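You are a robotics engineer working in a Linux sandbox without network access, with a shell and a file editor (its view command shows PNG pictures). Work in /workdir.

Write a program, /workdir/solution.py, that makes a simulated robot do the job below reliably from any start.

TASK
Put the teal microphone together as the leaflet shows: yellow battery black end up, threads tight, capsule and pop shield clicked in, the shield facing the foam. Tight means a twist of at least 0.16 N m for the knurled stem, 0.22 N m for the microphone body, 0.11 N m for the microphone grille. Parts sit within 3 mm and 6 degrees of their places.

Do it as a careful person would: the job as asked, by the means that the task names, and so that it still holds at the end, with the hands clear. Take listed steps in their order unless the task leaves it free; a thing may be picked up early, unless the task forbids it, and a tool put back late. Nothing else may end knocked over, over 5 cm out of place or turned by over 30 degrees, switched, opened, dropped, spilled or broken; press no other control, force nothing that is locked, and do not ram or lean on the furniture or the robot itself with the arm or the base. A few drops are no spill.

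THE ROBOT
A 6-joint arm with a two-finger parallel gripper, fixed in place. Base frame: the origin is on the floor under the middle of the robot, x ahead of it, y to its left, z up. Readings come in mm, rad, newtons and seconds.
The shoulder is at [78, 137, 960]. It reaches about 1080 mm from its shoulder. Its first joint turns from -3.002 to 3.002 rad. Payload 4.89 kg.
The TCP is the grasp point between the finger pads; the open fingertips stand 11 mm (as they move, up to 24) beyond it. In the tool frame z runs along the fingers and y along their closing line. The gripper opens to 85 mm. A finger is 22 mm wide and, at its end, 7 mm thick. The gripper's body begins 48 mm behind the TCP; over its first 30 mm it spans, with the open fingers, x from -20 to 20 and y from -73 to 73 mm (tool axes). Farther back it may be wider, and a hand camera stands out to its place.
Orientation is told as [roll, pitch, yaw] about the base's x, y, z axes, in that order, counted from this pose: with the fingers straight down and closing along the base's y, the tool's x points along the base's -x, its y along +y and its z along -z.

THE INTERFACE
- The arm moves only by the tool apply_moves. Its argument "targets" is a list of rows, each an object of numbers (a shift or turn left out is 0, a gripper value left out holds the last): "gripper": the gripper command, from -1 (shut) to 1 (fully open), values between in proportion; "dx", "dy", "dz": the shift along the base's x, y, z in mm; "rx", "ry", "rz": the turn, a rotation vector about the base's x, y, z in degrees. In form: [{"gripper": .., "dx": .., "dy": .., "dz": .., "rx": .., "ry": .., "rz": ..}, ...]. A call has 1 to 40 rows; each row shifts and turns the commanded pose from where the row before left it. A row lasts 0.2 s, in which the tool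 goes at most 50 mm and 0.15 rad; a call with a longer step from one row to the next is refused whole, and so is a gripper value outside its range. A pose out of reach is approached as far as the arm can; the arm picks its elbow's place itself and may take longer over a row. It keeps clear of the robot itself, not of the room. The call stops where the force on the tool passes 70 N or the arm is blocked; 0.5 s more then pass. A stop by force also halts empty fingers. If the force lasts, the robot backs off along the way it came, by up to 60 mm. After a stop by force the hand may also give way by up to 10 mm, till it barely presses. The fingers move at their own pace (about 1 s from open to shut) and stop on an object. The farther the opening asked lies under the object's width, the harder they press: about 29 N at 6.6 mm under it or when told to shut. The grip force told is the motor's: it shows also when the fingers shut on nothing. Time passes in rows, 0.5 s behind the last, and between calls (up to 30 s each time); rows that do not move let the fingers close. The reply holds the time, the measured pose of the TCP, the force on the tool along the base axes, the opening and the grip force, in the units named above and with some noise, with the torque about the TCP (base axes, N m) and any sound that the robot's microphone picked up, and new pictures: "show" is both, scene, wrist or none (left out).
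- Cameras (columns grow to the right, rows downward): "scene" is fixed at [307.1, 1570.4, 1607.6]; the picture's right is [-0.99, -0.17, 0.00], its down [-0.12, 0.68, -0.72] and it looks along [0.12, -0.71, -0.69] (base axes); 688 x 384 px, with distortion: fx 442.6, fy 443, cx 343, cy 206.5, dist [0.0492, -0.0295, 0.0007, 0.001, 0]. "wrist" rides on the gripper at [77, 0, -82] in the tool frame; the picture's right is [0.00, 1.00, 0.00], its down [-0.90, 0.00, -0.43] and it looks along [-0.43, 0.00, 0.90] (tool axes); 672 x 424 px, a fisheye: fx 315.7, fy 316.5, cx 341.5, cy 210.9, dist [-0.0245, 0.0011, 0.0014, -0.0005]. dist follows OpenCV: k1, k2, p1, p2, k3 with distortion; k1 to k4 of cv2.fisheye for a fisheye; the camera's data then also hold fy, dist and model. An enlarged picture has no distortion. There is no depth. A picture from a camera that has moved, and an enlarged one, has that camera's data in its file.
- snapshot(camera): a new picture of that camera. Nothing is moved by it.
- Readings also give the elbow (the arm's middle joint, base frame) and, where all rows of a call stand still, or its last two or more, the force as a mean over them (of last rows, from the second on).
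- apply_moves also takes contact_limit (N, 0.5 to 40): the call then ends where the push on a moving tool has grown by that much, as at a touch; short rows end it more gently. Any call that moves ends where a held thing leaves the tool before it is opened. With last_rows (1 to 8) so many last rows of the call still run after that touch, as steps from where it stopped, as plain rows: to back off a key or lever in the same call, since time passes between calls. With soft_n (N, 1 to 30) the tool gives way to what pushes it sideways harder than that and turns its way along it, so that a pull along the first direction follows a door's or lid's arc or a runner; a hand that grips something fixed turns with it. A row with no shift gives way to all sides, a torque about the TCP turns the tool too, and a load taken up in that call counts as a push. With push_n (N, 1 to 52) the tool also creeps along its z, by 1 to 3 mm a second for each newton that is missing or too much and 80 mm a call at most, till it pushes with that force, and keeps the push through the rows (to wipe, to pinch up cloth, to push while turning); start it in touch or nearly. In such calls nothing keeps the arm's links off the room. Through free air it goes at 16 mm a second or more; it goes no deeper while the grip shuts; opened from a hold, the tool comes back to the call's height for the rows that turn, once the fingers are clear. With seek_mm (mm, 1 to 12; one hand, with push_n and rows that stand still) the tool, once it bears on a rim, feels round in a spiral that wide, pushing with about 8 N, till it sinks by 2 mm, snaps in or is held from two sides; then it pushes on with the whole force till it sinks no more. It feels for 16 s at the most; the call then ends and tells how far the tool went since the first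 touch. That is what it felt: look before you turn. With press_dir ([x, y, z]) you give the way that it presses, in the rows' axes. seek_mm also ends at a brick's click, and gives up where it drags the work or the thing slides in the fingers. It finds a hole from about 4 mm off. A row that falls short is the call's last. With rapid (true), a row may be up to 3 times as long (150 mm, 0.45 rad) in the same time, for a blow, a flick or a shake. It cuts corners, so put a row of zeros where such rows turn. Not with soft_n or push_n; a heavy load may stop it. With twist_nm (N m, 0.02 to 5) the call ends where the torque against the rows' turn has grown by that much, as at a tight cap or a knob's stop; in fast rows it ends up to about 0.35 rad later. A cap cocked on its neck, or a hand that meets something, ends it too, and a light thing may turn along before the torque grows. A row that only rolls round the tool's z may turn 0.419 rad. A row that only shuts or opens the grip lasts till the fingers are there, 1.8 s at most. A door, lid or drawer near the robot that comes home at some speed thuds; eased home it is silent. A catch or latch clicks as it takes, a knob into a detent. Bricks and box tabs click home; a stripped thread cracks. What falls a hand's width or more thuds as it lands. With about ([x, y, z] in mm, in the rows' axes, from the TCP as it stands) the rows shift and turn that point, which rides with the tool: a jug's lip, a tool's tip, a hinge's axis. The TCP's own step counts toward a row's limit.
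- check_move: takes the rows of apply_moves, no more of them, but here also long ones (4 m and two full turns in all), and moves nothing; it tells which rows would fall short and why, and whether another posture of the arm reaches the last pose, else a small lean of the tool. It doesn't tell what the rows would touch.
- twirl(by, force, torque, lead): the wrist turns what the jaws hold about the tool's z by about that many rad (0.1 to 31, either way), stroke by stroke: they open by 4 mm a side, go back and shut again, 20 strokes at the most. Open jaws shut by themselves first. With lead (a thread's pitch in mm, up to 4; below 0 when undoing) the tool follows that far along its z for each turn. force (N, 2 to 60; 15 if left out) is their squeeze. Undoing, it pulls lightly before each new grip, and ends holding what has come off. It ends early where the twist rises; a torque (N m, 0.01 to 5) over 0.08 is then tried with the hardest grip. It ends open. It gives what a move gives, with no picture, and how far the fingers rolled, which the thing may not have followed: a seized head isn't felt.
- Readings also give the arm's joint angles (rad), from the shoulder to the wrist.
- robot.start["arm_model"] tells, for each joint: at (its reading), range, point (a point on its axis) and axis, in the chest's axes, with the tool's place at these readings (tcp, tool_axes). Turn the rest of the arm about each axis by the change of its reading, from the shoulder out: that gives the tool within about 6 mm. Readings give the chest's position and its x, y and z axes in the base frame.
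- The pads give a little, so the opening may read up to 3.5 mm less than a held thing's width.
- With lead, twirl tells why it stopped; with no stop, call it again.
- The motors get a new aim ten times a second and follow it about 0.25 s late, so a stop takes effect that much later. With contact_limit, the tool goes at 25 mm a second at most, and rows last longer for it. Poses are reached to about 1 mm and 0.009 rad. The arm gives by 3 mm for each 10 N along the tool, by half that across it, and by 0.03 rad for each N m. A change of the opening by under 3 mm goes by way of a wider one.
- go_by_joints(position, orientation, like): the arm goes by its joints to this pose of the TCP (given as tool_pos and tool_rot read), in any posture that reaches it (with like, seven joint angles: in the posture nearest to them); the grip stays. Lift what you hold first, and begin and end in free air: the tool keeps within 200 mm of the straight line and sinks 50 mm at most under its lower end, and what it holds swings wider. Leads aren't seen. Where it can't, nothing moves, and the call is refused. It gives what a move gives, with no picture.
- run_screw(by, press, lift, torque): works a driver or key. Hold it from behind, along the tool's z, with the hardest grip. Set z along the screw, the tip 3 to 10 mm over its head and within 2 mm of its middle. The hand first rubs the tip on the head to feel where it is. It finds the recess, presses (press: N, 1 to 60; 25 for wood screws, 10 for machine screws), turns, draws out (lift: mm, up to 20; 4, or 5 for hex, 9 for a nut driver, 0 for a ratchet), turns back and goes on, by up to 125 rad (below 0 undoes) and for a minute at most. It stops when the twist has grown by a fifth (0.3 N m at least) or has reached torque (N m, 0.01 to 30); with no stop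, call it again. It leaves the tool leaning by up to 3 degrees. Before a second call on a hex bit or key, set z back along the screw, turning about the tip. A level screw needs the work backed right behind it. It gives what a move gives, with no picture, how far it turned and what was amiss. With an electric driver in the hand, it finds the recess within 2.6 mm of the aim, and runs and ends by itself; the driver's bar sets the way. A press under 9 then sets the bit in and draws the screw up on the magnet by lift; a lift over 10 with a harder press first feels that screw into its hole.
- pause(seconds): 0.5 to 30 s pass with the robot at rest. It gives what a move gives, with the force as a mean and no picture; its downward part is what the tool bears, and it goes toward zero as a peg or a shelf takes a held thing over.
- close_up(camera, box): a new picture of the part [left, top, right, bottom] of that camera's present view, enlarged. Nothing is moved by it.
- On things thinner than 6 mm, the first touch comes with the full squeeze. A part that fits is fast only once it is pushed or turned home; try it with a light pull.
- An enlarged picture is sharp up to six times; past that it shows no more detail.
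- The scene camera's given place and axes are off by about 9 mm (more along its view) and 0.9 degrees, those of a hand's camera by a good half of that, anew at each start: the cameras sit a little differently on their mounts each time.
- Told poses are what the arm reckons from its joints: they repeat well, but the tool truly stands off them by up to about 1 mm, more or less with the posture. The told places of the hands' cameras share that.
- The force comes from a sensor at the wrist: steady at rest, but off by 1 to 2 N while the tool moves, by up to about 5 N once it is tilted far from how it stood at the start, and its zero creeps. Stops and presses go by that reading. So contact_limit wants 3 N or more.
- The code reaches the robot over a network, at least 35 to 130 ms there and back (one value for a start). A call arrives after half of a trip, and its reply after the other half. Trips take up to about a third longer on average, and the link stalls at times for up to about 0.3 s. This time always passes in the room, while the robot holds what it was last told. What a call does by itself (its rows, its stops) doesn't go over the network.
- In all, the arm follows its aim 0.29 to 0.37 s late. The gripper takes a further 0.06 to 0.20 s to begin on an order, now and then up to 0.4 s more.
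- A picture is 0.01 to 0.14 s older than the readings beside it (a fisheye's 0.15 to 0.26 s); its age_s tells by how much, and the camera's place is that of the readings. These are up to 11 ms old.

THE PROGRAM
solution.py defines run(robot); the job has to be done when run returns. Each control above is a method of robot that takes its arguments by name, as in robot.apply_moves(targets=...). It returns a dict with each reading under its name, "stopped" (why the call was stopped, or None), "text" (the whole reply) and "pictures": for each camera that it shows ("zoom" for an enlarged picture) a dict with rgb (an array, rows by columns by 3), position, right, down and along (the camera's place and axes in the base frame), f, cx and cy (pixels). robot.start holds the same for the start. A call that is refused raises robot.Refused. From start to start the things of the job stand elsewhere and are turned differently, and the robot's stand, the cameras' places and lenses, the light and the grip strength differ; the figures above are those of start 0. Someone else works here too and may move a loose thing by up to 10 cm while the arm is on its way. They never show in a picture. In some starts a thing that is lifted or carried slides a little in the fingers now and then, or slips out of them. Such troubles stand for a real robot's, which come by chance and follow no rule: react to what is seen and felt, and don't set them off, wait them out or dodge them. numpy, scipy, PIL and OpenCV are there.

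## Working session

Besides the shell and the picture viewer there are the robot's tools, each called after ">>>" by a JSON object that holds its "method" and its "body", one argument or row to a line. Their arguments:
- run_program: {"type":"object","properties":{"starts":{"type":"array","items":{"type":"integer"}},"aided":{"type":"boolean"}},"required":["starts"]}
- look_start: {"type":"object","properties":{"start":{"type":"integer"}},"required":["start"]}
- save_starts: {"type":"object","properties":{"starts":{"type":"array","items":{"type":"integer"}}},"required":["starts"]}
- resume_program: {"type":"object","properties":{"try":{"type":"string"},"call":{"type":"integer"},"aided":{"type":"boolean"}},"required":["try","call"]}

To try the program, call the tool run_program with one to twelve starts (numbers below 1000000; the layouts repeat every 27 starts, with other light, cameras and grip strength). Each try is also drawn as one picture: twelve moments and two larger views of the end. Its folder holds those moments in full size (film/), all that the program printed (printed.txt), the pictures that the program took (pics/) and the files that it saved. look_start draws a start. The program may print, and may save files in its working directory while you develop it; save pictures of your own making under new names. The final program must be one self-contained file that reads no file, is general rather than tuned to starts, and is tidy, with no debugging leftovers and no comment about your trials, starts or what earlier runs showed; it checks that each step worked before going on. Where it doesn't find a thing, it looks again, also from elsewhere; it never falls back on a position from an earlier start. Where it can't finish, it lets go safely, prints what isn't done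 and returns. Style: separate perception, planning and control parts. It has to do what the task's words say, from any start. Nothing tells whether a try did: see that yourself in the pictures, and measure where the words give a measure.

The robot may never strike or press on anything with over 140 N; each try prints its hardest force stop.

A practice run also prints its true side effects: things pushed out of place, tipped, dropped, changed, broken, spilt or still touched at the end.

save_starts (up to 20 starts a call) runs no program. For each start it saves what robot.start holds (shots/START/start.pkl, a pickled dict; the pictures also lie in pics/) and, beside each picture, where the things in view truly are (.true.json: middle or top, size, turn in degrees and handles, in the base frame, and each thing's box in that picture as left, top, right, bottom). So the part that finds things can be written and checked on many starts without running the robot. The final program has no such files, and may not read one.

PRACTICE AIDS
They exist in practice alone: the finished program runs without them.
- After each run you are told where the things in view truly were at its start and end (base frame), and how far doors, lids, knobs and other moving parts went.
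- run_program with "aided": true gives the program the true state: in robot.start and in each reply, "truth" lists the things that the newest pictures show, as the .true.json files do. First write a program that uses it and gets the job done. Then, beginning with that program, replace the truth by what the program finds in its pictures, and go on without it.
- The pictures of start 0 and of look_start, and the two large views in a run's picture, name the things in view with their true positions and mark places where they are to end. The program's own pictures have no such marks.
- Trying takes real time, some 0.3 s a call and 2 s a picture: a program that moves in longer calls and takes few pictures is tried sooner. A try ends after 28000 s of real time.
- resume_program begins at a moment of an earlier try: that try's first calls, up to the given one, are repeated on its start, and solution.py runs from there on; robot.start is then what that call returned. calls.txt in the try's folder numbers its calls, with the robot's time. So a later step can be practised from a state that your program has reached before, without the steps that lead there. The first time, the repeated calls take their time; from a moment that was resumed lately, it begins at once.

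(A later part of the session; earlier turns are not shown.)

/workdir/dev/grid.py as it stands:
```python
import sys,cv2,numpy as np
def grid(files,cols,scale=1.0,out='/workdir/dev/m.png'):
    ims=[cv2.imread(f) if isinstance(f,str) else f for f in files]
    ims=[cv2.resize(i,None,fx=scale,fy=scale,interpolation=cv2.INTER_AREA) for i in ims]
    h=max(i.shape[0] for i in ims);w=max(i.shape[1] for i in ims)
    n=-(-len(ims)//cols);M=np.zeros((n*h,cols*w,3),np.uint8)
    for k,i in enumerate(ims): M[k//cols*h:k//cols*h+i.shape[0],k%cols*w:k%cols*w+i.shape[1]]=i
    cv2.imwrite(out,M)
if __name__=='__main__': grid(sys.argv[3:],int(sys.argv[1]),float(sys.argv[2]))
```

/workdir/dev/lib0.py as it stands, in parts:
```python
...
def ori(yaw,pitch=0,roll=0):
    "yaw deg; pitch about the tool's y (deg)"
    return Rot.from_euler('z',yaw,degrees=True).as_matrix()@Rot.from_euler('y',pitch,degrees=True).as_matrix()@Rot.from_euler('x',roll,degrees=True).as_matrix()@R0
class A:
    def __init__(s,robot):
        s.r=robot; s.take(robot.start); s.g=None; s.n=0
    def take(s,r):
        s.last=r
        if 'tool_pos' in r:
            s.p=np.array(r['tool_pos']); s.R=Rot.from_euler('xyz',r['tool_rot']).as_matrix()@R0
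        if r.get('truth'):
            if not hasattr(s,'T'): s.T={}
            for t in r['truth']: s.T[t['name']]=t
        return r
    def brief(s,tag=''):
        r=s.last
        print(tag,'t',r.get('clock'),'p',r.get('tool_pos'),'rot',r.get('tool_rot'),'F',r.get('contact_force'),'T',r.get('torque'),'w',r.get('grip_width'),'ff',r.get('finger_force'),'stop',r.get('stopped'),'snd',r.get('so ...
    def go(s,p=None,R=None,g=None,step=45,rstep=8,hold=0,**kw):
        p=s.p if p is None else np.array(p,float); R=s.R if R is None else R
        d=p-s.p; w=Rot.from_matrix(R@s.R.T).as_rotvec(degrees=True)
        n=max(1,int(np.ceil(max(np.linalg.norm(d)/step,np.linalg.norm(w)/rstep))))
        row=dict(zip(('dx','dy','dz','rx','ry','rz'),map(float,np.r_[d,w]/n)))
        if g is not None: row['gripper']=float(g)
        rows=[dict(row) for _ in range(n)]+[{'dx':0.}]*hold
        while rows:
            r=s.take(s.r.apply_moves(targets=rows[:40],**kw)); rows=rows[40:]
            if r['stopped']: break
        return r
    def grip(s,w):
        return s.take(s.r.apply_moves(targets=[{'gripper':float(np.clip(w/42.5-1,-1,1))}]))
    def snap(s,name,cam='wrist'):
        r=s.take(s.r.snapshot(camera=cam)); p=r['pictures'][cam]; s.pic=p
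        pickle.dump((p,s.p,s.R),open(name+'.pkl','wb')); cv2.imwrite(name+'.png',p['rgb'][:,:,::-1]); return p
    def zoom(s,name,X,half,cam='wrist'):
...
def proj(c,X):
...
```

```bash
cd /workdir/runs/005_start7; head -24 printed.txt | cut -c1-220; cat calls.txt | head -5;  python3 /workdir/dev/grid.py 2 1 held_stem.png over.png seek.png tw1.png
```

```text
 t 3.3 p [366.7, 623.9, 999.3] rot [-0.003, 0.002, 0.784] F [0.1, -0.1, -0.2] T [0.04, 0.0, 0.0] w 47.1 ff 0.2 stop None snd None
at t 4.9 p [367.3, 623.6, 860.2] rot [0.003, -0.002, 0.784] F [-0.1, 0.3, 0.1] T [-0.04, 0.0, 0.01] w 47.1 ff 0.0 stop None snd None
zero t 5.8 p [367.4, 623.7, 860.2] rot [0.003, -0.002, 0.784] F [-0.3, 0.3, -0.1] T [-0.04, -0.03, 0.01] w 47.1 ff 0.1 stop None snd None
zero t 6.8 p [367.4, 623.7, 860.3] rot [0.003, -0.002, 0.784] F [-0.1, 0.6, 0.0] T [-0.08, 0.0, 0.02] w 47.1 ff 0.0 stop None snd None
corr t 7.7 p [367.4, 623.7, 860.3] rot [0.003, -0.002, 0.784] F [-0.3, 0.3, 0.2] T [-0.05, -0.03, 0.02] w 47.1 ff 0.0 stop None snd None
corr t 8.7 p [367.3, 624.6, 859.7] rot [-0.004, 0.003, 0.792] F [0.0, 0.3, 0.5] T [-0.05, 0.01, 0.02] w 47.1 ff 0.0 stop None snd None
corr t 9.7 p [366.1, 623.8, 860.5] rot [0.003, -0.004, 0.784] F [0.0, 0.1, -0.3] T [-0.01, 0.0, 0.0] w 47.1 ff 0.0 stop None snd None
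0.3 t 10.6 p [366.2, 623.7, 860.4] rot [0.003, -0.002, 0.784] F [-0.2, 0.5, -0.3] T [-0.06, -0.02, 0.0] w 47.1 ff 0.1 stop None snd None
0.3 t 11.6 p [367.1, 623.6, 860.3] rot [0.003, -0.002, 0.784] F [-0.1, 0.1, -0.2] T [-0.01, 0.0, 0.01] w 47.1 ff 0.1 stop None snd None
0.3 t 12.5 p [367.1, 623.6, 860.3] rot [0.003, -0.002, 0.784] F [-0.3, -0.1, -0.1] T [0.01, -0.04, 0.0] w 47.1 ff 0.1 stop None snd None
pause t 14.1 p [367.1, 623.6, 860.3] rot [0.003, -0.002, 0.784] F [-0.3, 0.0, -0.4] T [0.0, -0.03, 0.01] w 47.1 ff 0.1 stop None snd None
down t 15.2 p [367.5, 623.9, 800.5] rot [-0.003, -0.003, 0.783] F [0.2, 0.3, 0.2] T [-0.03, 0.03, 0.01] w 47.1 ff 0.2 stop None snd None
grip t 16.8 p [367.4, 623.9, 800.4] rot [-0.003, -0.005, 0.783] F [0.0, 0.6, 0.2] T [-0.05, 0.0, 0.02] w 24.9 ff 43.9 stop None snd None
   | mean force: [0.13, 0.45, 0.04]
up t 18.1 p [367.3, 624.5, 899.7] rot [0.004, 0.004, 0.784] F [-0.3, -0.1, -1.6] T [0.01, -0.05, -0.01] w 24.9 ff 43.9 stop None snd None
{'name': 'knurled stem', 'centre': [367.0, 624.0, 886.0], 'size': [25.0, 25.0, 54.0], 'yaw': -93.0, 'tilt': 1, 'foot_top_z': [859.0, 913.0]}
over t 20.9 p [517.4, 565.2, 836.5] rot [-0.002, 0.0, 0.784] F [0.0, 0.2, -1.3] T [-0.02, 0.0, 0.01] w 24.9 ff 44.0 stop None snd None
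{'name': 'knurled stem', 'centre': [517.0, 565.0, 823.0], 'size': [25.0, 25.0, 54.0], 'yaw': -93.0, 'tilt': 0, 'foot_top_z': [796.0, 850.0]}
touch t 22.9 p [517.9, 564.9, 824.8] rot [-0.002, 0.0, 0.792] F [0.3, 0.6, 0.3] T [-0.09, 0.05, 0.0] w 24.9 ff 43.7 stop stopped in row 6: the force on the tool changed by as much as was asked; the commanded pose now lie
   | stopped in row 6: the force on the tool changed by as much as was asked; the commanded pose now lies on the row's line, as far along as the tool got
seek t 29.5 p [517.8, 564.8, 824.8] rot [-0.002, -0.008, 0.801] F [-0.6, 1.2, 0.8] T [-0.01, -0.04, 0.02] w 24.9 ff 44.2 stop stopped in row 3: it sank and bears again, or is held from two sides; the commanded pose is no
   | mean force: [0.0, -0.66, 6.59] | the tool went since the first touch: [-0.1, -0.1, 0.0] | stopped in row 3: it sank and bears again, or is held from two sides; the commanded pose is now the measured one
{'name': 'knurled stem', 'centre': [518.0, 565.0, 812.0], 'size': [25.0, 25.0, 54.0], 'yaw': -92.0, 'tilt': 0, 'foot_top_z': [785.0, 839.0]}
twirl t 74.4 p [518.0, 564.2, 822.7] rot [-0.006, -0.007, -1.766] F [0.1, 0.4, -0.5] T [-0.06, 0.03, 0.0] w 37.6 ff 0.1 stop None snd None
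1 0.9 s apply_moves
2 3.3 s apply_moves
3 4.9 s apply_moves
4 5.8 s apply_moves
5 6.8 s apply_moves
```

View /workdir/dev/m.png

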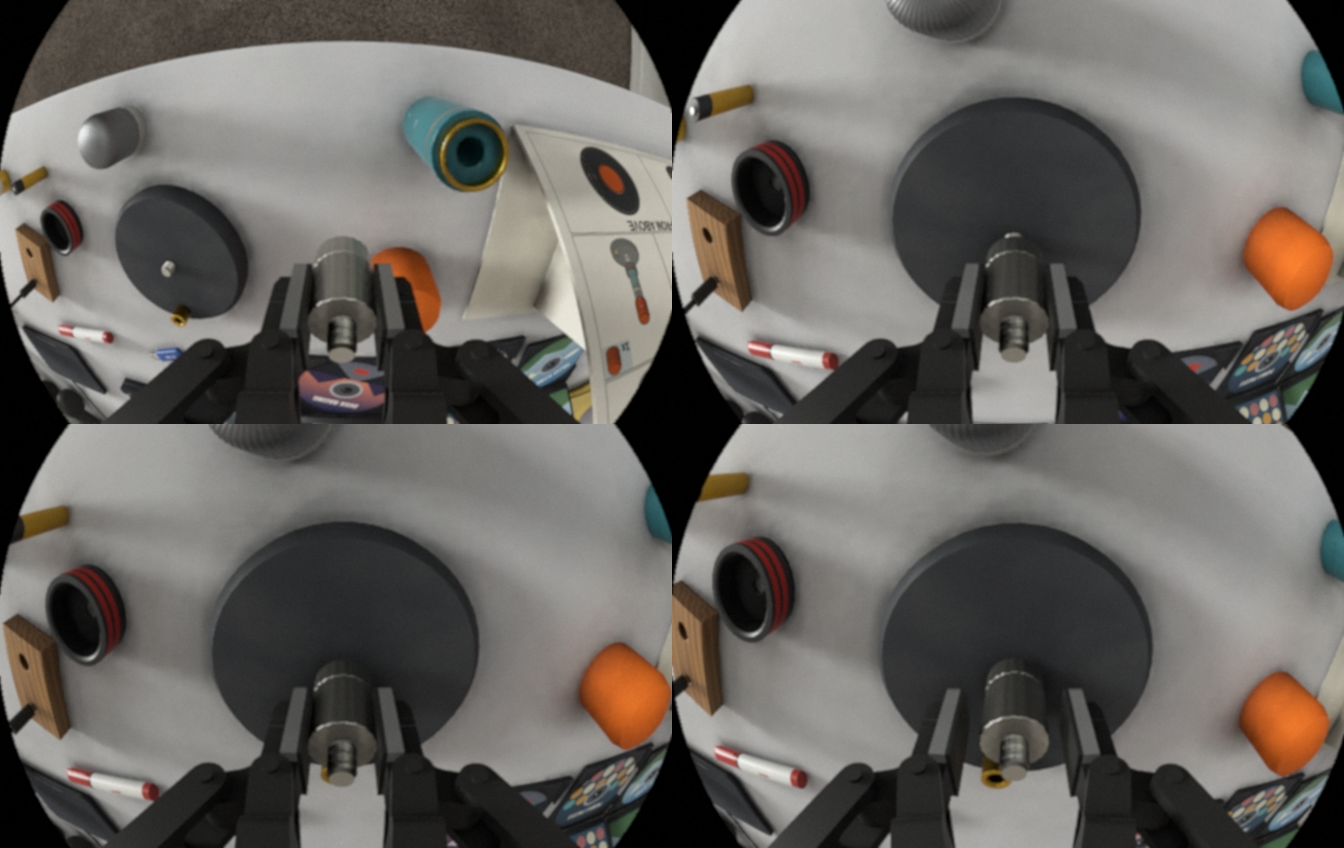

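```bash
cd /workdir; python3 - <<'E'
s=open('dev/lib0.py').read()
s=s.replace("s.r=robot; s.take(robot.start); s.g=None; s.n=0","s.r=robot; s.take(robot.start); s.g=None; s.n=0; s.sync()")
s=s.replace("    def brief(","    def sync(s): s.cp=s.p.copy(); s.cR=s.R.copy()\n    def brief(")
s=s.replace("p=s.p if p is None else np.array(p,float); R=s.R if R is None else R\n        d=p-s.p; w=Rot.from_matrix(R@s.R.T)","p=s.cp if p is None else np.array(p,float); R=s.cR if R is None else R\n        d=p-s.cp; w=Rot.from_matrix(R@s.cR.T)")
s=s.replace("            if r['stopped']: break\n        return r","""            if r['stopped']: break
        if r['stopped'] and "row's line" in r['stopped'] and np.linalg.norm(d)>1e-6:
            u=d/np.linalg.norm(d); s.cp=s.cp+u*((s.p-s.cp)@u); s.cR=R
        elif r['stopped'] or 'push_n' in kw or 'soft_n' in kw: s.sync()
        else: s.cp=p; s.cR=R
        return r""")
s=s.replace("""        print(tag,'t',r.get('clock'),'p',r.get('tool_pos'),'rot',r.get('tool_rot'),'F',r.get('contact_force'),'T',r.get('torque'),'w',r.get('grip_width'),'ff',r.get('finger_force'),'stop',r.get('stopped'),'snd',r.get('sound'))""",
"""        t=[l[:70] for l in r['text'].split('\\n') if not l.startswith(('joint','elbow','chest','clock','tool_','contact_f','torque','grip_w','finger_f'))]
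        print(tag,r.get('clock'),'p',*r.get('tool_pos'),'r',*r.get('tool_rot'),'F',*r.get('contact_force'),'T',*r.get('torque'),'w',r.get('grip_width'),r.get('finger_force'),'|'.join(t))
    def tr(s,n):
        s.take(s.r.snapshot(camera='wrist')); t=s.T[n]; print('   truth',n,t['centre'],t['yaw'],t['tilt'],t['foot_top_z'],'foot',s.T['round microphone foot']['centre'],s.T['round microphone foot']['yaw'])""")
open('dev/lib0.py','w').write(s)
E
cat dev/lib0.py > solution.py; cat >> solution.py <<'E'
def run(robot):
    a=A(robot); T=dict(a.T)
    f=np.array(T['round microphone foot']['centre'])
    def pick(n,h,w,yaw=45,sq=0):
        c=T[n]['centre']; R=ori(yaw)
        a.go([a.cp[0],a.cp[1],1040]); a.go([c[0],c[1],1040],R,g=min(1,(w+20)/42.5-1)); a.go([c[0],c[1],760+h+40]); a.go([c[0],c[1],760+h],step=15,contact_limit=8); a.brief('down')
        a.grip(sq); a.brief('grip '+n); a.go([c[0],c[1],1040]); a.brief('up'); a.tr(n)
    def put(n,z,zend,push=8):
        a.go([f[0],f[1],1040],ori(45)); a.go([f[0],f[1],z]); a.brief('over')
        a.go([f[0],f[1],zend],step=3,contact_limit=4); a.brief('touch'); a.tr(n)
    def seek(n,push=8):
        a.take(robot.apply_moves(targets=[{'dx':0}]*3,push_n=push,seek_mm=4)); a.sync(); a.brief('seek'); a.tr(n)
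    def screw(n,tq,lead=1.5):
        for i in range(3):
            r=a.take(robot.twirl(by=30,force=25,torque=tq,lead=lead)); a.sync(); a.brief('twirl'); a.tr(n)
            if r['stopped']: break
        a.go(None,ori(90)); a.grip(0); a.brief('regrip')
        for i in range(14):
            a.go(None,ori(90-2*(i+1)),hold=2); print('  ',-2*(i+1),a.last['tool_rot'][2],a.last['torque'][2],a.last['contact_force'][2],end=';')
            if abs(a.last['torque'][2])>tq*1.6: break
        print(); a.brief('tight'); a.tr(n)
    n='knurled stem'; pick(n,40,25); put(n,840,815); screw(n,.16); a.grip(45)
    n='shock mount'; pick(n,23,58,yaw=-20); put(n,870,835); seek(n); a.grip(80); a.tr(n)
    n='microphone body'; pick(n,66,42,yaw=45); put(n,925,880); seek(n); screw(n,.22); a.grip(62)
    n='yellow battery'; pick(n,62,14,yaw=45); put(n,985,930); a.grip(30); a.brief('rel'); a.tr(n)
    n='microphone capsule'; pick(n,38,30,yaw=45); put(n,960,920); seek(n,25); a.grip(50); a.tr(n)
    n='microphone grille'; pick(n,40,42,yaw=45); put(n,990,925); seek(n); screw(n,.11); a.grip(62)
    n='foam cover'; pick(n,45,58,yaw=110); put(n,1010,925); seek(n,20); a.grip(80); a.tr(n)
    a.go([f[0],f[1],1040])
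E
```

```text
(no output)
```

>>> {"method": "run_program", "body": {
  "starts": [7],
  "aided": true
}}

```text
start 7: the program ran to its end; ended at 495 s after 133 calls; force stops 0; side effects: none; picture: runs/006_start7/film.png
truly, at the start (base frame, mm): round microphone foot middle [518.0, 565.0, 778.0], turned 42.0 degrees; shock mount middle [608.0, 435.0, 771.0], turned 62.0 degrees; yellow battery middle [575.0, 380.0, 785.0], turned 159.0 degrees; foam cover middle [394.0, 715.0, 789.0], turned 24.0 degrees; knurled stem middle [367.0, 624.0, 787.0], turned -93.0 degrees; microphone body middle [292.0, 638.0, 801.0], turned 14.0 degrees; microphone capsule middle [656.0, 301.0, 777.0], turned 166.0 degrees; microphone grille middle [454.0, 464.0, 785.0], turned 161.0 degrees; pop shield middle [747.0, 408.0, 855.0], turned 22.0 degrees
truly, at the end (base frame, mm): round microphone foot middle [518.0, 565.0, 778.0], turned 42.0 degrees; shock mount middle [518.0, 566.0, 831.0], turned 118.0 degrees; yellow battery middle [590.0, 407.0, 767.0], turned 151.0 degrees; foam cover middle [517.0, 565.0, 930.0], turned -44.0 degrees; knurled stem middle [518.0, 565.0, 807.0], turned -92.0 degrees; microphone body middle [518.0, 565.0, 865.0], turned -3.0 degrees; pop shield middle [747.0, 408.0, 855.0], turned 22.0 degrees; usb stick middle [679.0, 622.0, 764.0], turned -25.0 degrees; racing game disc middle [548.0, 810.0, 764.0], turned -68.0 degrees; wooden parts holder middle [722.0, 402.0, 770.0], turned -68.0 degrees; racing game case middle [551.0, 812.0, 764.0], turned -48.0 degrees; marker pen middle [788.0, 506.0, 769.0], turned -37.0 degrees; green rechargeable battery middle [714.0, 764.0, 770.0], turned -43.0 degrees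; racing game case lid middle [621.0, 876.0, 830.0], turned to 115.0 degrees (shut 0.0, open 115.0); white rechargeable battery middle [763.0, 713.0, 770.0], turned -36.0 degrees; green rechargeable battery middle [709.0, 783.0, 770.0], turned -45.0 degrees
truly, parts that move: racing game case lid turns from 0 (shut) to 115 (open) degrees: 115 at the start, 115 to 115 on the way, 115 at the end; puzzle game case lid turns from 0 (shut) to 115 (open) degrees: 108 at the start, 108 to 108 on the way, 108 at the end
 0.004 -0.014 0.785 F 0.3 1.9 0.9 T 0.01 -0.1 0.02 w 42.0 42.2 mean force: [-1.79, -1.74, 7.04]|the tool went since the first touch: [-0.7, -1.3, 0.2]|stopped in row 3: it sank and bears again, or is held from two sides; 
   truth microphone grille [517.0, 564.0, 927.0] 161.0 1 [902.0, 953.0] foot [517.0, 565.0, 778.0] 42.0
twirl 422.1 p 517.2 564.5 939.7 r 0.0 -0.002 -1.988 F -1.0 0.0 -0.5 T 0.0 -0.15 -0.01 w 61.6 0.0 mean force: [-1.02, 0.15, -0.4]|fingers rolled: 18.5|strokes: 7
   truth microphone grille [517.0, 565.0, 924.0] -178.0 0 [899.0, 949.0] foot [517.0, 565.0, 778.0] 42.0
twirl 447.5 p 517.6 564.7 940.4 r 0.0 -0.005 1.537 F -0.7 0.1 -0.4 T -0.01 -0.09 0.0 w 61.6 0.1 mean force: [-0.81, 0.11, -0.35]|fingers rolled: 0.471|strokes: 2|stopped: the twist at the wrist rose to the torque asked for
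   truth microphone grille [517.0, 565.0, 924.0] 144.0 0 [899.0, 949.0] foot [517.0, 565.0, 778.0] 42.0
regrip 450.8 p 517.6 564.8 940.6 r -0.002 0.004 1.574 F -0.9 0.1 -0.3 T -0.01 -0.11 0.0 w 41.6 41.5 mean force: [-0.93, -0.1, -0.36]
   -2 1.545 0.18 -0.4;
tight 452.1 p 517.6 564.8 940.6 r -0.002 0.004 1.545 F -0.8 -0.3 -0.4 T 0.05 -0.09 0.18 w 41.6 41.8 mean force: [-0.84, -0.31, -0.56]
   truth microphone grille [517.0, 565.0, 924.0] 142.0 0 [899.0, 949.0] foot [517.0, 565.0, 778.0] 42.0
down 460.8 p 393.9 715.3 805.2 r -0.003 0.002 1.922 F -1.1 -0.2 -0.3 T 0.03 -0.14 0.02 w 78.5 0.1 
grip foam cover 463.2 p 393.9 715.2 805.1 r -0.003 0.002 1.922 F -0.9 -0.2 -0.1 T 0.03 -0.11 0.02 w 57.6 42.4 mean force: [-0.9, -0.28, -0.11]
up 465.2 p 394.0 715.2 1040.5 r -0.003 0.002 1.922 F -0.8 -0.2 -0.9 T 0.04 -0.11 -0.01 w 57.6 42.3 
   truth foam cover [394.0, 715.0, 1025.0] 24.0 0 [996.0, 1054.0] foot [517.0, 565.0, 778.0] 42.0
over 468.8 p 518.6 565.2 1010.0 r -0.002 0.002 0.789 F -1.2 -0.4 -0.1 T 0.06 -0.17 0.01 w 57.6 42.1 
touch 474.4 p 518.3 565.1 945.7 r -0.003 0.002 0.789 F -1.0 0.2 0.3 T -0.01 -0.16 0.02 w 57.6 41.6 stopped in row 25: the force on the tool changed by as much as was ask
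   truth foam cover [518.0, 565.0, 930.0] -41.0 0 [901.0, 959.0] foot [517.0, 565.0, 778.0] 42.0
seek 491.8 p 517.1 564.7 946.0 r -0.004 -0.005 0.725 F 1.9 1.4 5.4 T 0.06 -0.12 0.01 w 57.6 42.6 mean force: [-0.71, -0.06, 7.48]|the tool went since the first touch: [-1.5, -0.4, 0.0]
   truth foam cover [517.0, 565.0, 930.0] -44.0 0 [901.0, 959.0] foot [518.0, 565.0, 778.0] 42.0
   truth foam cover [517.0, 565.0, 930.0] -44.0 0 [901.0, 959.0] foot [518.0, 565.0, 778.0] 42.0
```

```bash
cd /workdir/runs/006_start7; grep -v -E "^(down|up|over) " printed.txt | sed -E 's/ foot \[.*\]//; s/ r [-0-9.]+ [-0-9.]+ / yaw /; s/stopped in row [0-9]+: //; s/mean force/mf/' | cut -c1-230 | head -56
```

```text
grip knurled stem 9.0 p 367.2 623.9 800.4 yaw 0.782 F -0.9 0.4 0.9 T -0.01 -0.03 0.03 w 24.9 43.6 mf: [-0.51, 0.4, 0.46]
   truth knurled stem [367.0, 624.0, 1026.0] -93.0 0 [999.0, 1053.0] 42.0
touch 16.4 p 518.0 564.7 825.1 yaw 0.782 F 0.1 0.8 -1.6 T -0.04 0.0 0.02 w 24.9 44.0 the force on the tool changed by as much as was aske
   truth knurled stem [518.0, 565.0, 812.0] -93.0 0 [785.0, 839.0] 42.0
twirl 85.8 p 518.2 564.5 821.8 yaw -1.997 F -0.4 0.2 -0.5 T -0.02 -0.04 0.0 w 37.6 0.1 mf: [-0.16, 0.35, -0.6]|fingers rolled: 18.5|strokes: 7
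   truth knurled stem [518.0, 565.0, 807.0] -73.0 0 [780.0, 834.0] 42.0
twirl 108.8 p 518.1 564.6 822.1 yaw 1.026 F -0.4 0.8 -0.5 T -0.12 -0.04 0.01 w 37.6 0.0 mf: [-0.2, 0.42, -0.62]|fingers rolled: 0.0|strokes: 2|stopped: the twist at the wrist rose to the torque asked for
   truth knurled stem [518.0, 565.0, 807.0] -80.0 0 [780.0, 834.0] 42.0
regrip 112.0 p 518.1 564.6 822.2 yaw 1.572 F 0.5 0.6 -0.1 T -0.1 0.01 0.02 w 24.3 43.8 mf: [0.09, 0.56, -0.23]
   -2 1.545 0.23 -0.4;   -4 1.508 0.26 0.1;
tight 114.7 p 518.1 564.6 822.2 yaw 1.508 F 0.3 0.6 0.1 T -0.09 0.02 0.26 w 24.3 44.3 mf: [-0.03, 0.45, -0.29]
   truth knurled stem [518.0, 565.0, 807.0] -84.0 0 [780.0, 834.0] 42.0
grip shock mount 128.0 p 608.8 434.6 787.7 yaw -0.346 F 0.4 0.6 7.7 T -0.36 0.08 0.01 w 57.2 43.4 mf: [0.31, 0.61, 6.32]
   truth shock mount [607.0, 435.0, 1023.0] 62.0 0 [1012.0, 1035.0] 42.0
touch 136.7 p 518.0 564.4 847.7 yaw 0.786 F 0.0 0.9 0.5 T -0.08 -0.03 0.02 w 57.2 42.7 the force on the tool changed by as much as was ask
   truth shock mount [517.0, 564.0, 831.0] 126.0 0 [820.0, 842.0] 42.0
seek 142.1 p 518.9 566.0 847.6 yaw 0.785 F -1.0 -0.4 0.5 T -0.03 -0.07 0.01 w 57.2 42.6 mf: [-0.01, 1.64, 7.6]|the tool went since the first touch: [0.8, 1.7, 0.1]|it sank and bears again, or is held from two sides; 
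   truth shock mount [518.0, 566.0, 831.0] 126.0 0 [820.0, 842.0] 42.0
   truth shock mount [518.0, 565.0, 831.0] 126.0 0 [820.0, 842.0] 42.0
grip microphone body 153.4 p 292.6 638.6 826.0 yaw 0.785 F -0.2 0.3 0.2 T -0.05 -0.02 -0.01 w 42.0 42.6 mf: [-0.55, 0.33, -0.01]
   truth microphone body [292.0, 637.0, 1014.0] 14.0 0 [973.0, 1055.0] 42.0
touch 161.7 p 518.8 565.5 894.9 yaw 0.785 F -0.8 0.4 -2.1 T -0.05 -0.11 0.01 w 42.0 42.8 the force on the tool changed by as much as was ask
   truth microphone body [518.0, 565.0, 870.0] 14.0 0 [829.0, 911.0] 42.0
seek 168.4 p 518.7 565.3 894.8 yaw 0.786 F 0.3 1.6 -3.0 T -0.03 -0.05 0.0 w 42.0 42.8 mf: [-0.79, -0.7, 5.53]|the tool went since the first touch: [-0.2, -0.3, 0.0]|it sank and bears again, or is held from two sides; 
   truth microphone body [518.0, 565.0, 870.0] 14.0 0 [829.0, 911.0] 42.0
twirl 239.0 p 517.9 564.6 891.8 yaw -1.995 F 0.0 0.3 -0.1 T -0.03 0.01 0.01 w 63.3 0.1 mf: [-0.11, 0.19, -0.1]|fingers rolled: 18.5|strokes: 7
   truth microphone body [518.0, 565.0, 865.0] 35.0 0 [824.0, 906.0] 42.0
twirl 263.6 p 518.0 564.8 892.1 yaw 0.661 F -0.3 0.0 0.3 T 0.0 -0.05 -0.01 w 63.3 0.0 mf: [-0.26, 0.15, 0.08]|fingers rolled: 0.297|strokes: 2|stopped: the twist at the wrist rose to the torque asked for
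   truth microphone body [518.0, 565.0, 865.0] 6.0 0 [824.0, 906.0] 42.0
regrip 268.1 p 518.2 565.0 892.0 yaw 1.567 F -0.5 -0.1 -0.1 T 0.01 -0.08 0.0 w 41.6 42.8 mf: [-0.48, -0.14, 0.15]
   -2 1.541 0.23 0.1;   -4 1.508 0.18 0.2;   -6 1.466 0.06 0.3;   -8 1.429 0.01 0.0;   -10 1.401 0.18 0.2;   -12 1.372 0.26 -0.5;   -14 1.335 0.28 -0.3;   -16 1.298 0.27 -0.3;   -18 1.262 0.32 -0.2;   -20 1.234 0.4 0.2;
tight 281.6 p 518.0 564.8 892.2 yaw 1.234 F -0.6 0.4 0.2 T -0.05 -0.11 0.4 w 40.5 38.9 mf: [-0.48, 0.39, 0.26]
   truth microphone body [518.0, 565.0, 865.0] -4.0 0 [824.0, 906.0] 42.0
grip yellow battery 291.8 p 574.9 379.7 822.3 yaw 0.786 F -1.0 0.4 0.0 T -0.06 -0.13 0.02 w 0.0 33.4 mf: [-0.94, 0.28, 0.08]
   truth yellow battery [590.0, 407.0, 767.0] 151.0 90 [759.0, 775.0] 42.0
touch 301.1 p 518.0 565.1 930.0 yaw 0.785 F -0.6 0.6 -0.2 T -0.07 -0.08 0.01 w 0.0 33.1 
   truth yellow battery [590.0, 407.0, 767.0] 151.0 90 [759.0, 775.0] 42.0
rel 302.8 p 518.0 565.1 930.0 yaw 0.785 F -0.9 0.0 0.0 T 0.0 -0.13 0.02 w 30.0 0.1 mf: [-0.77, 0.26, 0.16]
   truth yellow battery [590.0, 407.0, 767.0] 151.0 90 [759.0, 775.0] 42.0
grip microphone capsule 312.0 p 655.9 300.7 799.0 yaw 0.785 F -1.4 0.7 0.3 T -0.14 -0.19 0.03 w 29.6 43.2 mf: [-0.97, 0.53, 0.24]
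   truth microphone capsule [656.0, 301.0, 1018.0] 166.0 0 [1001.0, 1035.0] 42.0
touch 319.9 p 517.5 564.3 938.1 yaw 0.785 F -1.5 -1.2 -1.4 T -0.06 -0.02 0.0 w 29.6 44.1 heard: snap|the force on the tool changed by as much as was ask
   truth microphone capsule [518.0, 565.0, 916.0] 166.0 0 [899.0, 933.0] 42.0
seek 325.1 p 516.6 564.0 938.1 yaw 0.785 F -0.8 -0.4 2.2 T 0.0 -0.1 0.0 w 29.6 44.1 mf: [-2.14, -1.29, 7.77]|the tool went since the first touch: [-0.8, -0.1, -0.1]|it sank and bears again, or is held from two sides; 
   truth microphone capsule [517.0, 565.0, 916.0] 167.0 0 [899.0, 933.0] 42.0
   truth microphone capsule [517.0, 565.0, 916.0] 167.0 0 [899.0, 933.0] 42.0
grip microphone grille 335.9 p 454.4 464.1 799.9 yaw 0.786 F -0.7 -0.1 -0.2 T 0.02 -0.08 0.02 w 42.0 42.6 mf: [-0.7, 0.04, 0.23]
   truth microphone grille [453.0, 464.0, 1025.0] 161.0 0 [1000.0, 1050.0] 42.0
touch 344.5 p 517.8 565.6 944.2 yaw 0.786 F -1.1 -0.6 -0.6 T 0.01 -0.11 0.0 w 42.0 42.8 the force on the tool changed by as much as was ask
   truth microphone grille [518.0, 565.0, 931.0] 161.0 0 [906.0, 956.0] 42.0
seek 351.4 p 517.4 564.2 942.2 yaw 0.785 F 0.3 1.9 0.9 T 0.01 -0.1 0.02 w 42.0 42.2 mf: [-1.79, -1.74, 7.04]|the tool went since the first touch: [-0.7, -1.3, 0.2]|it sank and bears again, or is held from two sides; 
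   truth microphone grille [517.0, 564.0, 927.0] 161.0 1 [902.0, 953.0] 42.0
twirl 422.1 p 517.2 564.5 939.7 yaw -1.988 F -1.0 0.0 -0.5 T 0.0 -0.15 -0.01 w 61.6 0.0 mf: [-1.02, 0.15, -0.4]|fingers rolled: 18.5|strokes: 7
   truth microphone grille [517.0, 565.0, 924.0] -178.0 0 [899.0, 949.0] 42.0
twirl 447.5 p 517.6 564.7 940.4 yaw 1.537 F -0.7 0.1 -0.4 T -0.01 -0.09 0.0 w 61.6 0.1 mf: [-0.81, 0.11, -0.35]|fingers rolled: 0.471|strokes: 2|stopped: the twist at the wrist rose to the torque asked for
   truth microphone grille [517.0, 565.0, 924.0] 144.0 0 [899.0, 949.0] 42.0
```

View /workdir/runs/006_start7/film.png

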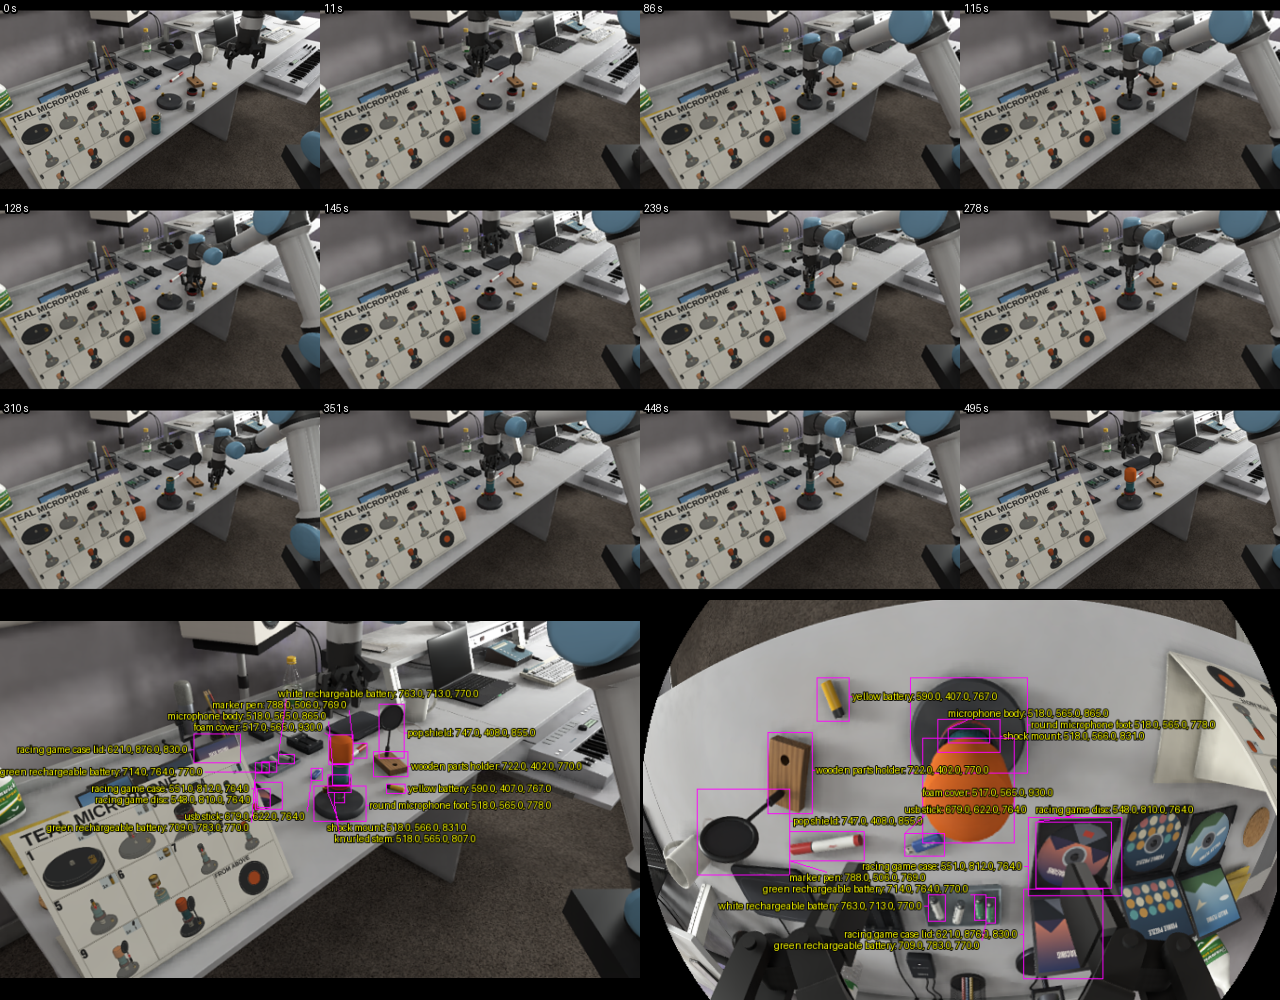

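```bash
cd /workdir/runs; ls -la --time-style=full-iso . 006_start7 | cut -c30-; ls -la --time-style=full-iso ../solution.py; grep -n -E "twirl" 006_start7/calls.txt; sed -n '14,22p;48,64p' 006_start7/calls.txt | tr '\n' ';'
```

```text
 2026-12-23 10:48:47.392839661 +0000 .
 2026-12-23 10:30:50.614024139 +0000 ..
 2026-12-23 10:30:16.279957244 +0000 002_start1
 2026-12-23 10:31:49.380813918 +0000 003_start7
 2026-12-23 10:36:15.924820658 +0000 004_start7
 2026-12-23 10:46:53.192836773 +0000 005_start7
 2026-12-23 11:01:09.048858415 +0000 006_start7



096 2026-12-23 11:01:09.048858415 +0000 .
096 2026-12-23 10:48:47.392839661 +0000 ..
934 1970-01-01 00:00:00.000000000 +0000 calls.txt
096 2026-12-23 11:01:09.032858415 +0000 film
003 1970-01-01 00:00:00.000000000 +0000 film.png
096 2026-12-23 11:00:38.199898437 +0000 pics
944 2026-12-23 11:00:38.208857635 +0000 printed.txt
818 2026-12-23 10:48:47.398215850 +0000 solution.py
-rw-r--r-- 1 agent agent 5818 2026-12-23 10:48:20.152358287 +0000 ../solution.py
12:12 85.8 s twirl
14:14 108.8 s twirl
50:50 239.0 s twirl
52:52 263.6 s twirl
109:109 422.1 s twirl
111:111 447.5 s twirl
14 108.8 s twirl;15 108.9 s snapshot;16 110.5 s apply_moves;17 112.0 s apply_moves;18 113.4 s apply_moves;19 114.7 s apply_moves;20 114.8 s snapshot;21 116.2 s apply_moves;22 117.9 s apply_moves;48 168.4 s apply_moves;49 168.4 s snapshot;50 239.0 s twirl;51 239.1 s snapshot;52 263.6 s twirl;53 263.6 s snapshot;54 265.8 s apply_moves;55 268.1 s apply_moves;56 269.4 s apply_moves;57 270.8 s apply_moves;58 272.1 s apply_moves;59 273.5 s apply_moves;60 274.9 s apply_moves;61 276.2 s apply_moves;62 277.6 s apply_moves;63 278.9 s apply_moves;64 280.3 s apply_moves;
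```

```bash
cd /workdir; cat dev/lib0.py > solution.py; cat >> solution.py <<'E'
def run(robot):
    a=A(robot); a.T={}
    p=a.p.copy()
    a.go(None,ori(150)); a.grip(0); a.brief('regrip')
    for i in range(30):
        a.go(None,ori(150-2*(i+1)),hold=2); r=a.last
        print('  ',2*(i+1),round(150-np.degrees(r['tool_rot'][2]),1),r['torque'][2],r['grip_width'],[l for l in r['text'].split('\n') if 'heard' in l],end=';')
        if i%5==4: print(); a.tr('knurled stem')
    a.grip(45); a.go(p+[0,0,150]); 
    c=robot.snapshot(camera='scene')['pictures']['scene']; robot.start['pictures']={'scene':c}
    P=np.array([200,600,1150.]); a.go([p[0],p[1],1150]); 
    for k,(yaw,w) in enumerate([(0,85),(0,30),(90,30)]):
        a.go(P,ori(yaw),g=w/42.5-1,hold=3); a.zoom('hand%d'%k,P+[0,0,80],130,cam='scene')
E
```

```text
(no output)
```

>>> {"method": "resume_program", "body": {
  "try": "006_start7",
  "call": 14,
  "aided": true
}}

```text
start 7: the program ran to its end; ended at 169 s after 48 calls; force stops 0; side effects: none; picture: runs/007_start7/film.png
truly, at the start (base frame, mm): round microphone foot middle [518.0, 565.0, 778.0], turned 42.0 degrees; shock mount middle [608.0, 435.0, 771.0], turned 62.0 degrees; yellow battery middle [575.0, 380.0, 785.0], turned 159.0 degrees; foam cover middle [394.0, 715.0, 789.0], turned 24.0 degrees; knurled stem middle [367.0, 624.0, 787.0], turned -93.0 degrees; microphone body middle [292.0, 638.0, 801.0], turned 14.0 degrees; microphone capsule middle [656.0, 301.0, 777.0], turned 166.0 degrees; microphone grille middle [454.0, 464.0, 785.0], turned 161.0 degrees; pop shield middle [747.0, 408.0, 855.0], turned 22.0 degrees
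truly, at the end (base frame, mm): round microphone foot middle [518.0, 565.0, 778.0], turned 41.0 degrees; shock mount middle [608.0, 435.0, 771.0], turned 62.0 degrees; yellow battery middle [575.0, 380.0, 785.0], turned 159.0 degrees; foam cover middle [394.0, 715.0, 789.0], turned 24.0 degrees; knurled stem middle [518.0, 565.0, 807.0], turned -93.0 degrees; microphone body middle [292.0, 638.0, 801.0], turned 14.0 degrees; microphone capsule middle [656.0, 301.0, 777.0], turned 166.0 degrees; microphone grille middle [454.0, 464.0, 785.0], turned 161.0 degrees; pop shield middle [747.0, 408.0, 855.0], turned 22.0 degrees; microphone leaflet middle [168.0, 897.0, 893.0], turned -47.0 degrees
truly, parts that move: racing game case lid turns from 0 (shut) to 115 (open) degrees: 115 at the start, 115 to 115 on the way, 115 at the end
regrip 113.3 p 518.0 564.7 822.3 r 0.0 -0.002 2.618 F 0.3 1.5 0.1 T -0.08 -0.02 0.01 w 24.9 43.9 mean force: [0.21, 1.26, -0.02]
   2 1.6 0.25 24.9 [];   4 3.4 0.25 24.9 [];   6 5.5 0.27 24.9 [];   8 7.6 0.31 24.9 [];   10 9.3 0.31 24.9 [];
   truth knurled stem [518.0, 565.0, 807.0] -89.0 0 [780.0, 834.0] foot [518.0, 565.0, 778.0] 42.0
   12 11.3 0.3 24.9 [];   14 13.2 0.43 24.9 [];   16 15.2 0.41 24.9 [];   18 17.3 0.38 24.9 [];   20 19.4 0.33 24.9 [];
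   truth knurled stem [518.0, 565.0, 807.0] -93.0 0 [780.0, 834.0] foot [518.0, 565.0, 778.0] 42.0
   22 21.5 0.29 24.9 [];   24 23.7 0.24 24.9 [];   26 25.5 0.21 24.9 [];   28 27.6 0.28 24.3 [];   30 29.4 0.35 24.3 [];
   truth knurled stem [518.0, 565.0, 807.0] -93.0 0 [780.0, 834.0] foot [518.0, 565.0, 778.0] 42.0
   32 31.2 0.43 24.3 [];   34 33.1 0.52 24.9 [];   36 35.3 0.48 24.9 [];   38 37.1 0.41 24.9 [];   40 39.3 0.37 24.9 [];
   truth knurled stem [518.0, 565.0, 807.0] -93.0 0 [780.0, 834.0] foot [518.0, 565.0, 778.0] 42.0
   42 41.2 0.33 24.9 [];   44 43.3 0.29 24.9 [];   46 45.3 0.25 24.9 [];   48 47.6 0.18 24.9 [];   50 49.7 0.25 24.9 [];
   truth knurled stem [518.0, 565.0, 807.0] -93.0 0 [780.0, 834.0] foot [518.0, 565.0, 778.0] 42.0
   52 51.3 0.33 24.3 [];   54 53.1 0.4 24.3 [];   56 55.1 0.48 24.9 [];   58 56.9 0.53 24.9 [];   60 59.2 0.38 24.9 [];
   truth knurled stem [518.0, 565.0, 807.0] -93.0 0 [780.0, 834.0] foot [518.0, 565.0, 778.0] 41.0
```

```bash
cd /workdir/runs/007_start7; cat > /workdir/dev/hand.py <<'E'
import sys; sys.path.insert(0,'/workdir/dev')
from lib0 import *
from grid import grid
ims=[]
for k in range(3):
    c,p,R=pickle.load(open(f'hand{k}.pkl','rb')); im=c['rgb'][:,:,::-1].copy()
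    im=np.clip(255*(im/255.)**0.6,0,255).astype(np.uint8)
    ax=1 if k<2 else 0
    for z in range(-200,41,40):
        for t in range(-120,121,40):
            X=np.zeros(3);X[2]=z;X[ax]=t
            u=proj(c,p+R@X); cv2.circle(im,tuple(np.int32(u)),2,(0,0,255) if (t or z) else (0,255,0),-1)
    ims.append(im[:,130:560])
grid(ims,3,1.3)
E
python3 /workdir/dev/hand.py
```

```text
(no output)
```

View /workdir/dev/m.png

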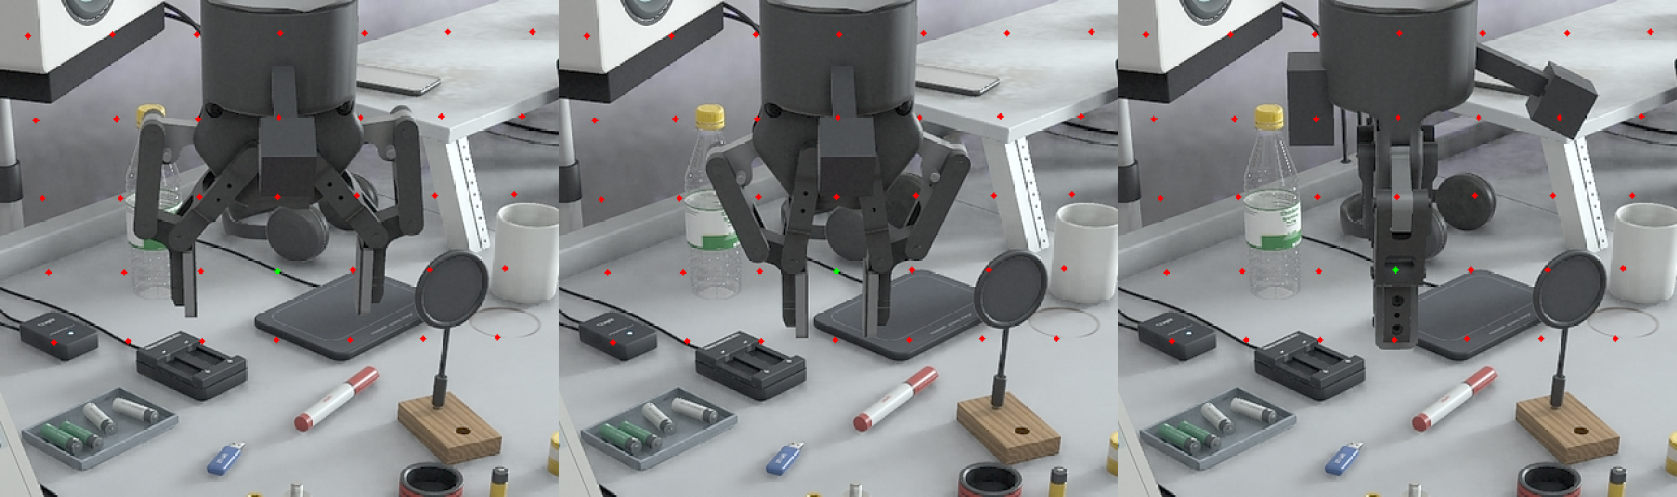

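```bash
cd /workdir/runs/004_start7; cat > /workdir/dev/meas.py <<'E'
import sys; sys.path.insert(0,'/workdir/dev')
from lib0 import *
from grid import grid
def plane(c,u,z):
    d=c['right']*(u[0]-c['cx'])/c['f']+c['down']*(u[1]-c['cy'])/c['f']+c['along']
    return c['position']+d*(z-c['position'][2])/d[2]
k=2016/1932
def P(name,cell,pts,z):
    c=pickle.load(open(name+'.pkl','rb'))[0]
    return [plane(c,(x*k-672*(cell%3),y*k-672*(cell//3)),z) for x,y in pts]
def rad(name,cell,x0,x1,y,z,tag):
    a,b=P(name,cell,[(x0,y),(x1,y)],z); print(name,tag,'r',round(np.linalg.norm(a-b)/2,2),((a+b)/2).round(1))
rad('top_battery',0,262,414,366,809,'top');rad('top_battery',0,307,368,368,810,'nub')
rad('top_body',1,811,1167,356,834,'out');rad('top_body',1,830,1146,360,842,'brass out');rad('top_body',1,853,1123,360,842,'brass in');rad('top_body',1,915,1062,362,835,'cs');rad('top_body',1,933,1045,362,800,'hole')
rad('top_capsule',2,1448,1752,377,793,'out');rad('top_capsule',2,1478,1722,377,794,'in')
rad('top_cover',3,177,497,1000,810,'out');rad('top_cover',3,190,484,1000,818,'in')
rad('top_foot',4,841,1097,985,776,'out');rad('top_foot',4,849,1089,985,780,'in');rad('top_foot',4,959,978,998,790,'stud');rad('top_foot',4,948,979,1103,796,'socket');rad('top_foot',4,957,971,1103,796,'sockhole')
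rad('top_grille',5,1462,1787,1010,800,'out')
rad('top_mount',6,171,483,1650,782,'out');rad('top_mount',6,192,462,1650,782,'in');rad('top_mount',6,298,357,1656,764,'hole')
rad('top_stem',8,1494,1751,1660,800,'out');rad('top_stem',8,1567,1676,1663,813,'stud')
print(np.array(P('top_shield',7,[(996,1381),(1160,1468),(1038,1757),(888,1690),(1048,1503),(985,1652)],780)).round(1))
print(np.array(P('top_shield',7,[(789,1592),(1121,1745)],907)).round(1))
c=pickle.load(open('side_shield.pkl','rb'))[0]
# rectified elevation of the shield
n=np.array([np.cos(np.radians(22)),np.sin(np.radians(22)),0]);t=np.array([-n[1],n[0],0])
S,Z=np.meshgrid(np.arange(-60,60,.25),np.arange(200,0,-.25))
X=np.array([745,408,760.])+S[...,None]*t+Z[...,None]*[0,0,1]
u=proj(c,X).astype(np.float32); im=cv2.remap(c['rgb'][:,:,::-1].copy(),u[...,0],u[...,1],cv2.INTER_CUBIC)
for z in range(0,200,10): cv2.line(im,(0,(200-z)*4),(30,(200-z)*4),(0,0,255),1); cv2.putText(im,str(z),(32,(200-z)*4+4),0,.4,(0,0,255))
ims=[im]
for nm,xy in [('body',(292,638)),('capsule',(656,301)),('grille',(454,464))]:
    c=pickle.load(open(f'side_{nm}.pkl','rb'))[0]
    t=c['right']*[1,1,0]
    S,Z=np.meshgrid(np.arange(-28,28,.125),np.arange(92,-8,-.125))
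    X=np.array([*xy,760.])+S[...,None]*t+Z[...,None]*[0,0,1]
    u=proj(c,X).astype(np.float32); im=cv2.remap(c['rgb'][:,:,::-1].copy(),u[...,0],u[...,1],cv2.INTER_CUBIC)
    for z in range(0,92,5): cv2.line(im,(0,(92-z)*8),(50,(92-z)*8),(0,0,255),1); cv2.putText(im,str(z),(2,(92-z)*8-2),0,.4,(0,0,255))
    ims.append(im)
grid(ims,4,.8)
E
python3 /workdir/dev/meas.py
```

```text
top_battery top r 7.21 [576.  383.9 809. ]
top_battery nub r 2.88 [576.1 383.9 810. ]
top_body out r 21.41 [291.1 641.2 834. ]
top_body brass out r 18.34 [291.6 641.3 842. ]
top_body brass in r 15.67 [291.6 641.3 842. ]
top_body cs r 8.81 [291.7 641.6 835. ]
top_body hole r 7.76 [291.4 642.  800. ]
top_capsule out r 15.31 [659.5 303.6 793. ]
top_capsule in r 12.25 [659.5 303.6 794. ]
top_cover out r 28.87 [393.2 718.7 810. ]
top_cover in r 25.68 [393.3 718.6 818. ]
top_foot out r 68.5 [515.9 565.8 776. ]
top_foot in r 63.32 [516.  565.8 780. ]
top_foot stud r 4.88 [520.4 569.9 790. ]
top_foot socket r 8.52 [559.5 605.1 796. ]
top_foot sockhole r 3.85 [559.3 605.3 796. ]
top_grille out r 21.16 [455.4 467.2 800. ]
top_mount out r 29.28 [609.5 437.6 782. ]
top_mount in r 25.34 [609.5 437.6 782. ]
top_mount hole r 5.91 [610.3 438.6 764. ]
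top_stem out r 12.62 [369.  627.4 800. ]
top_stem stud r 5.09 [369.2 627.4 813. ]
[[687.1 358.8 780. ]
 [664.5 414.5 780. ]
 [757.1 453.4 780. ]
 [780.4 396.5 780. ]
 [697.9 395.3 780. ]
 [745.7 412.9 780. ]]
[[765.8 371.2 907. ]
 [734.8 447.4 907. ]]
```

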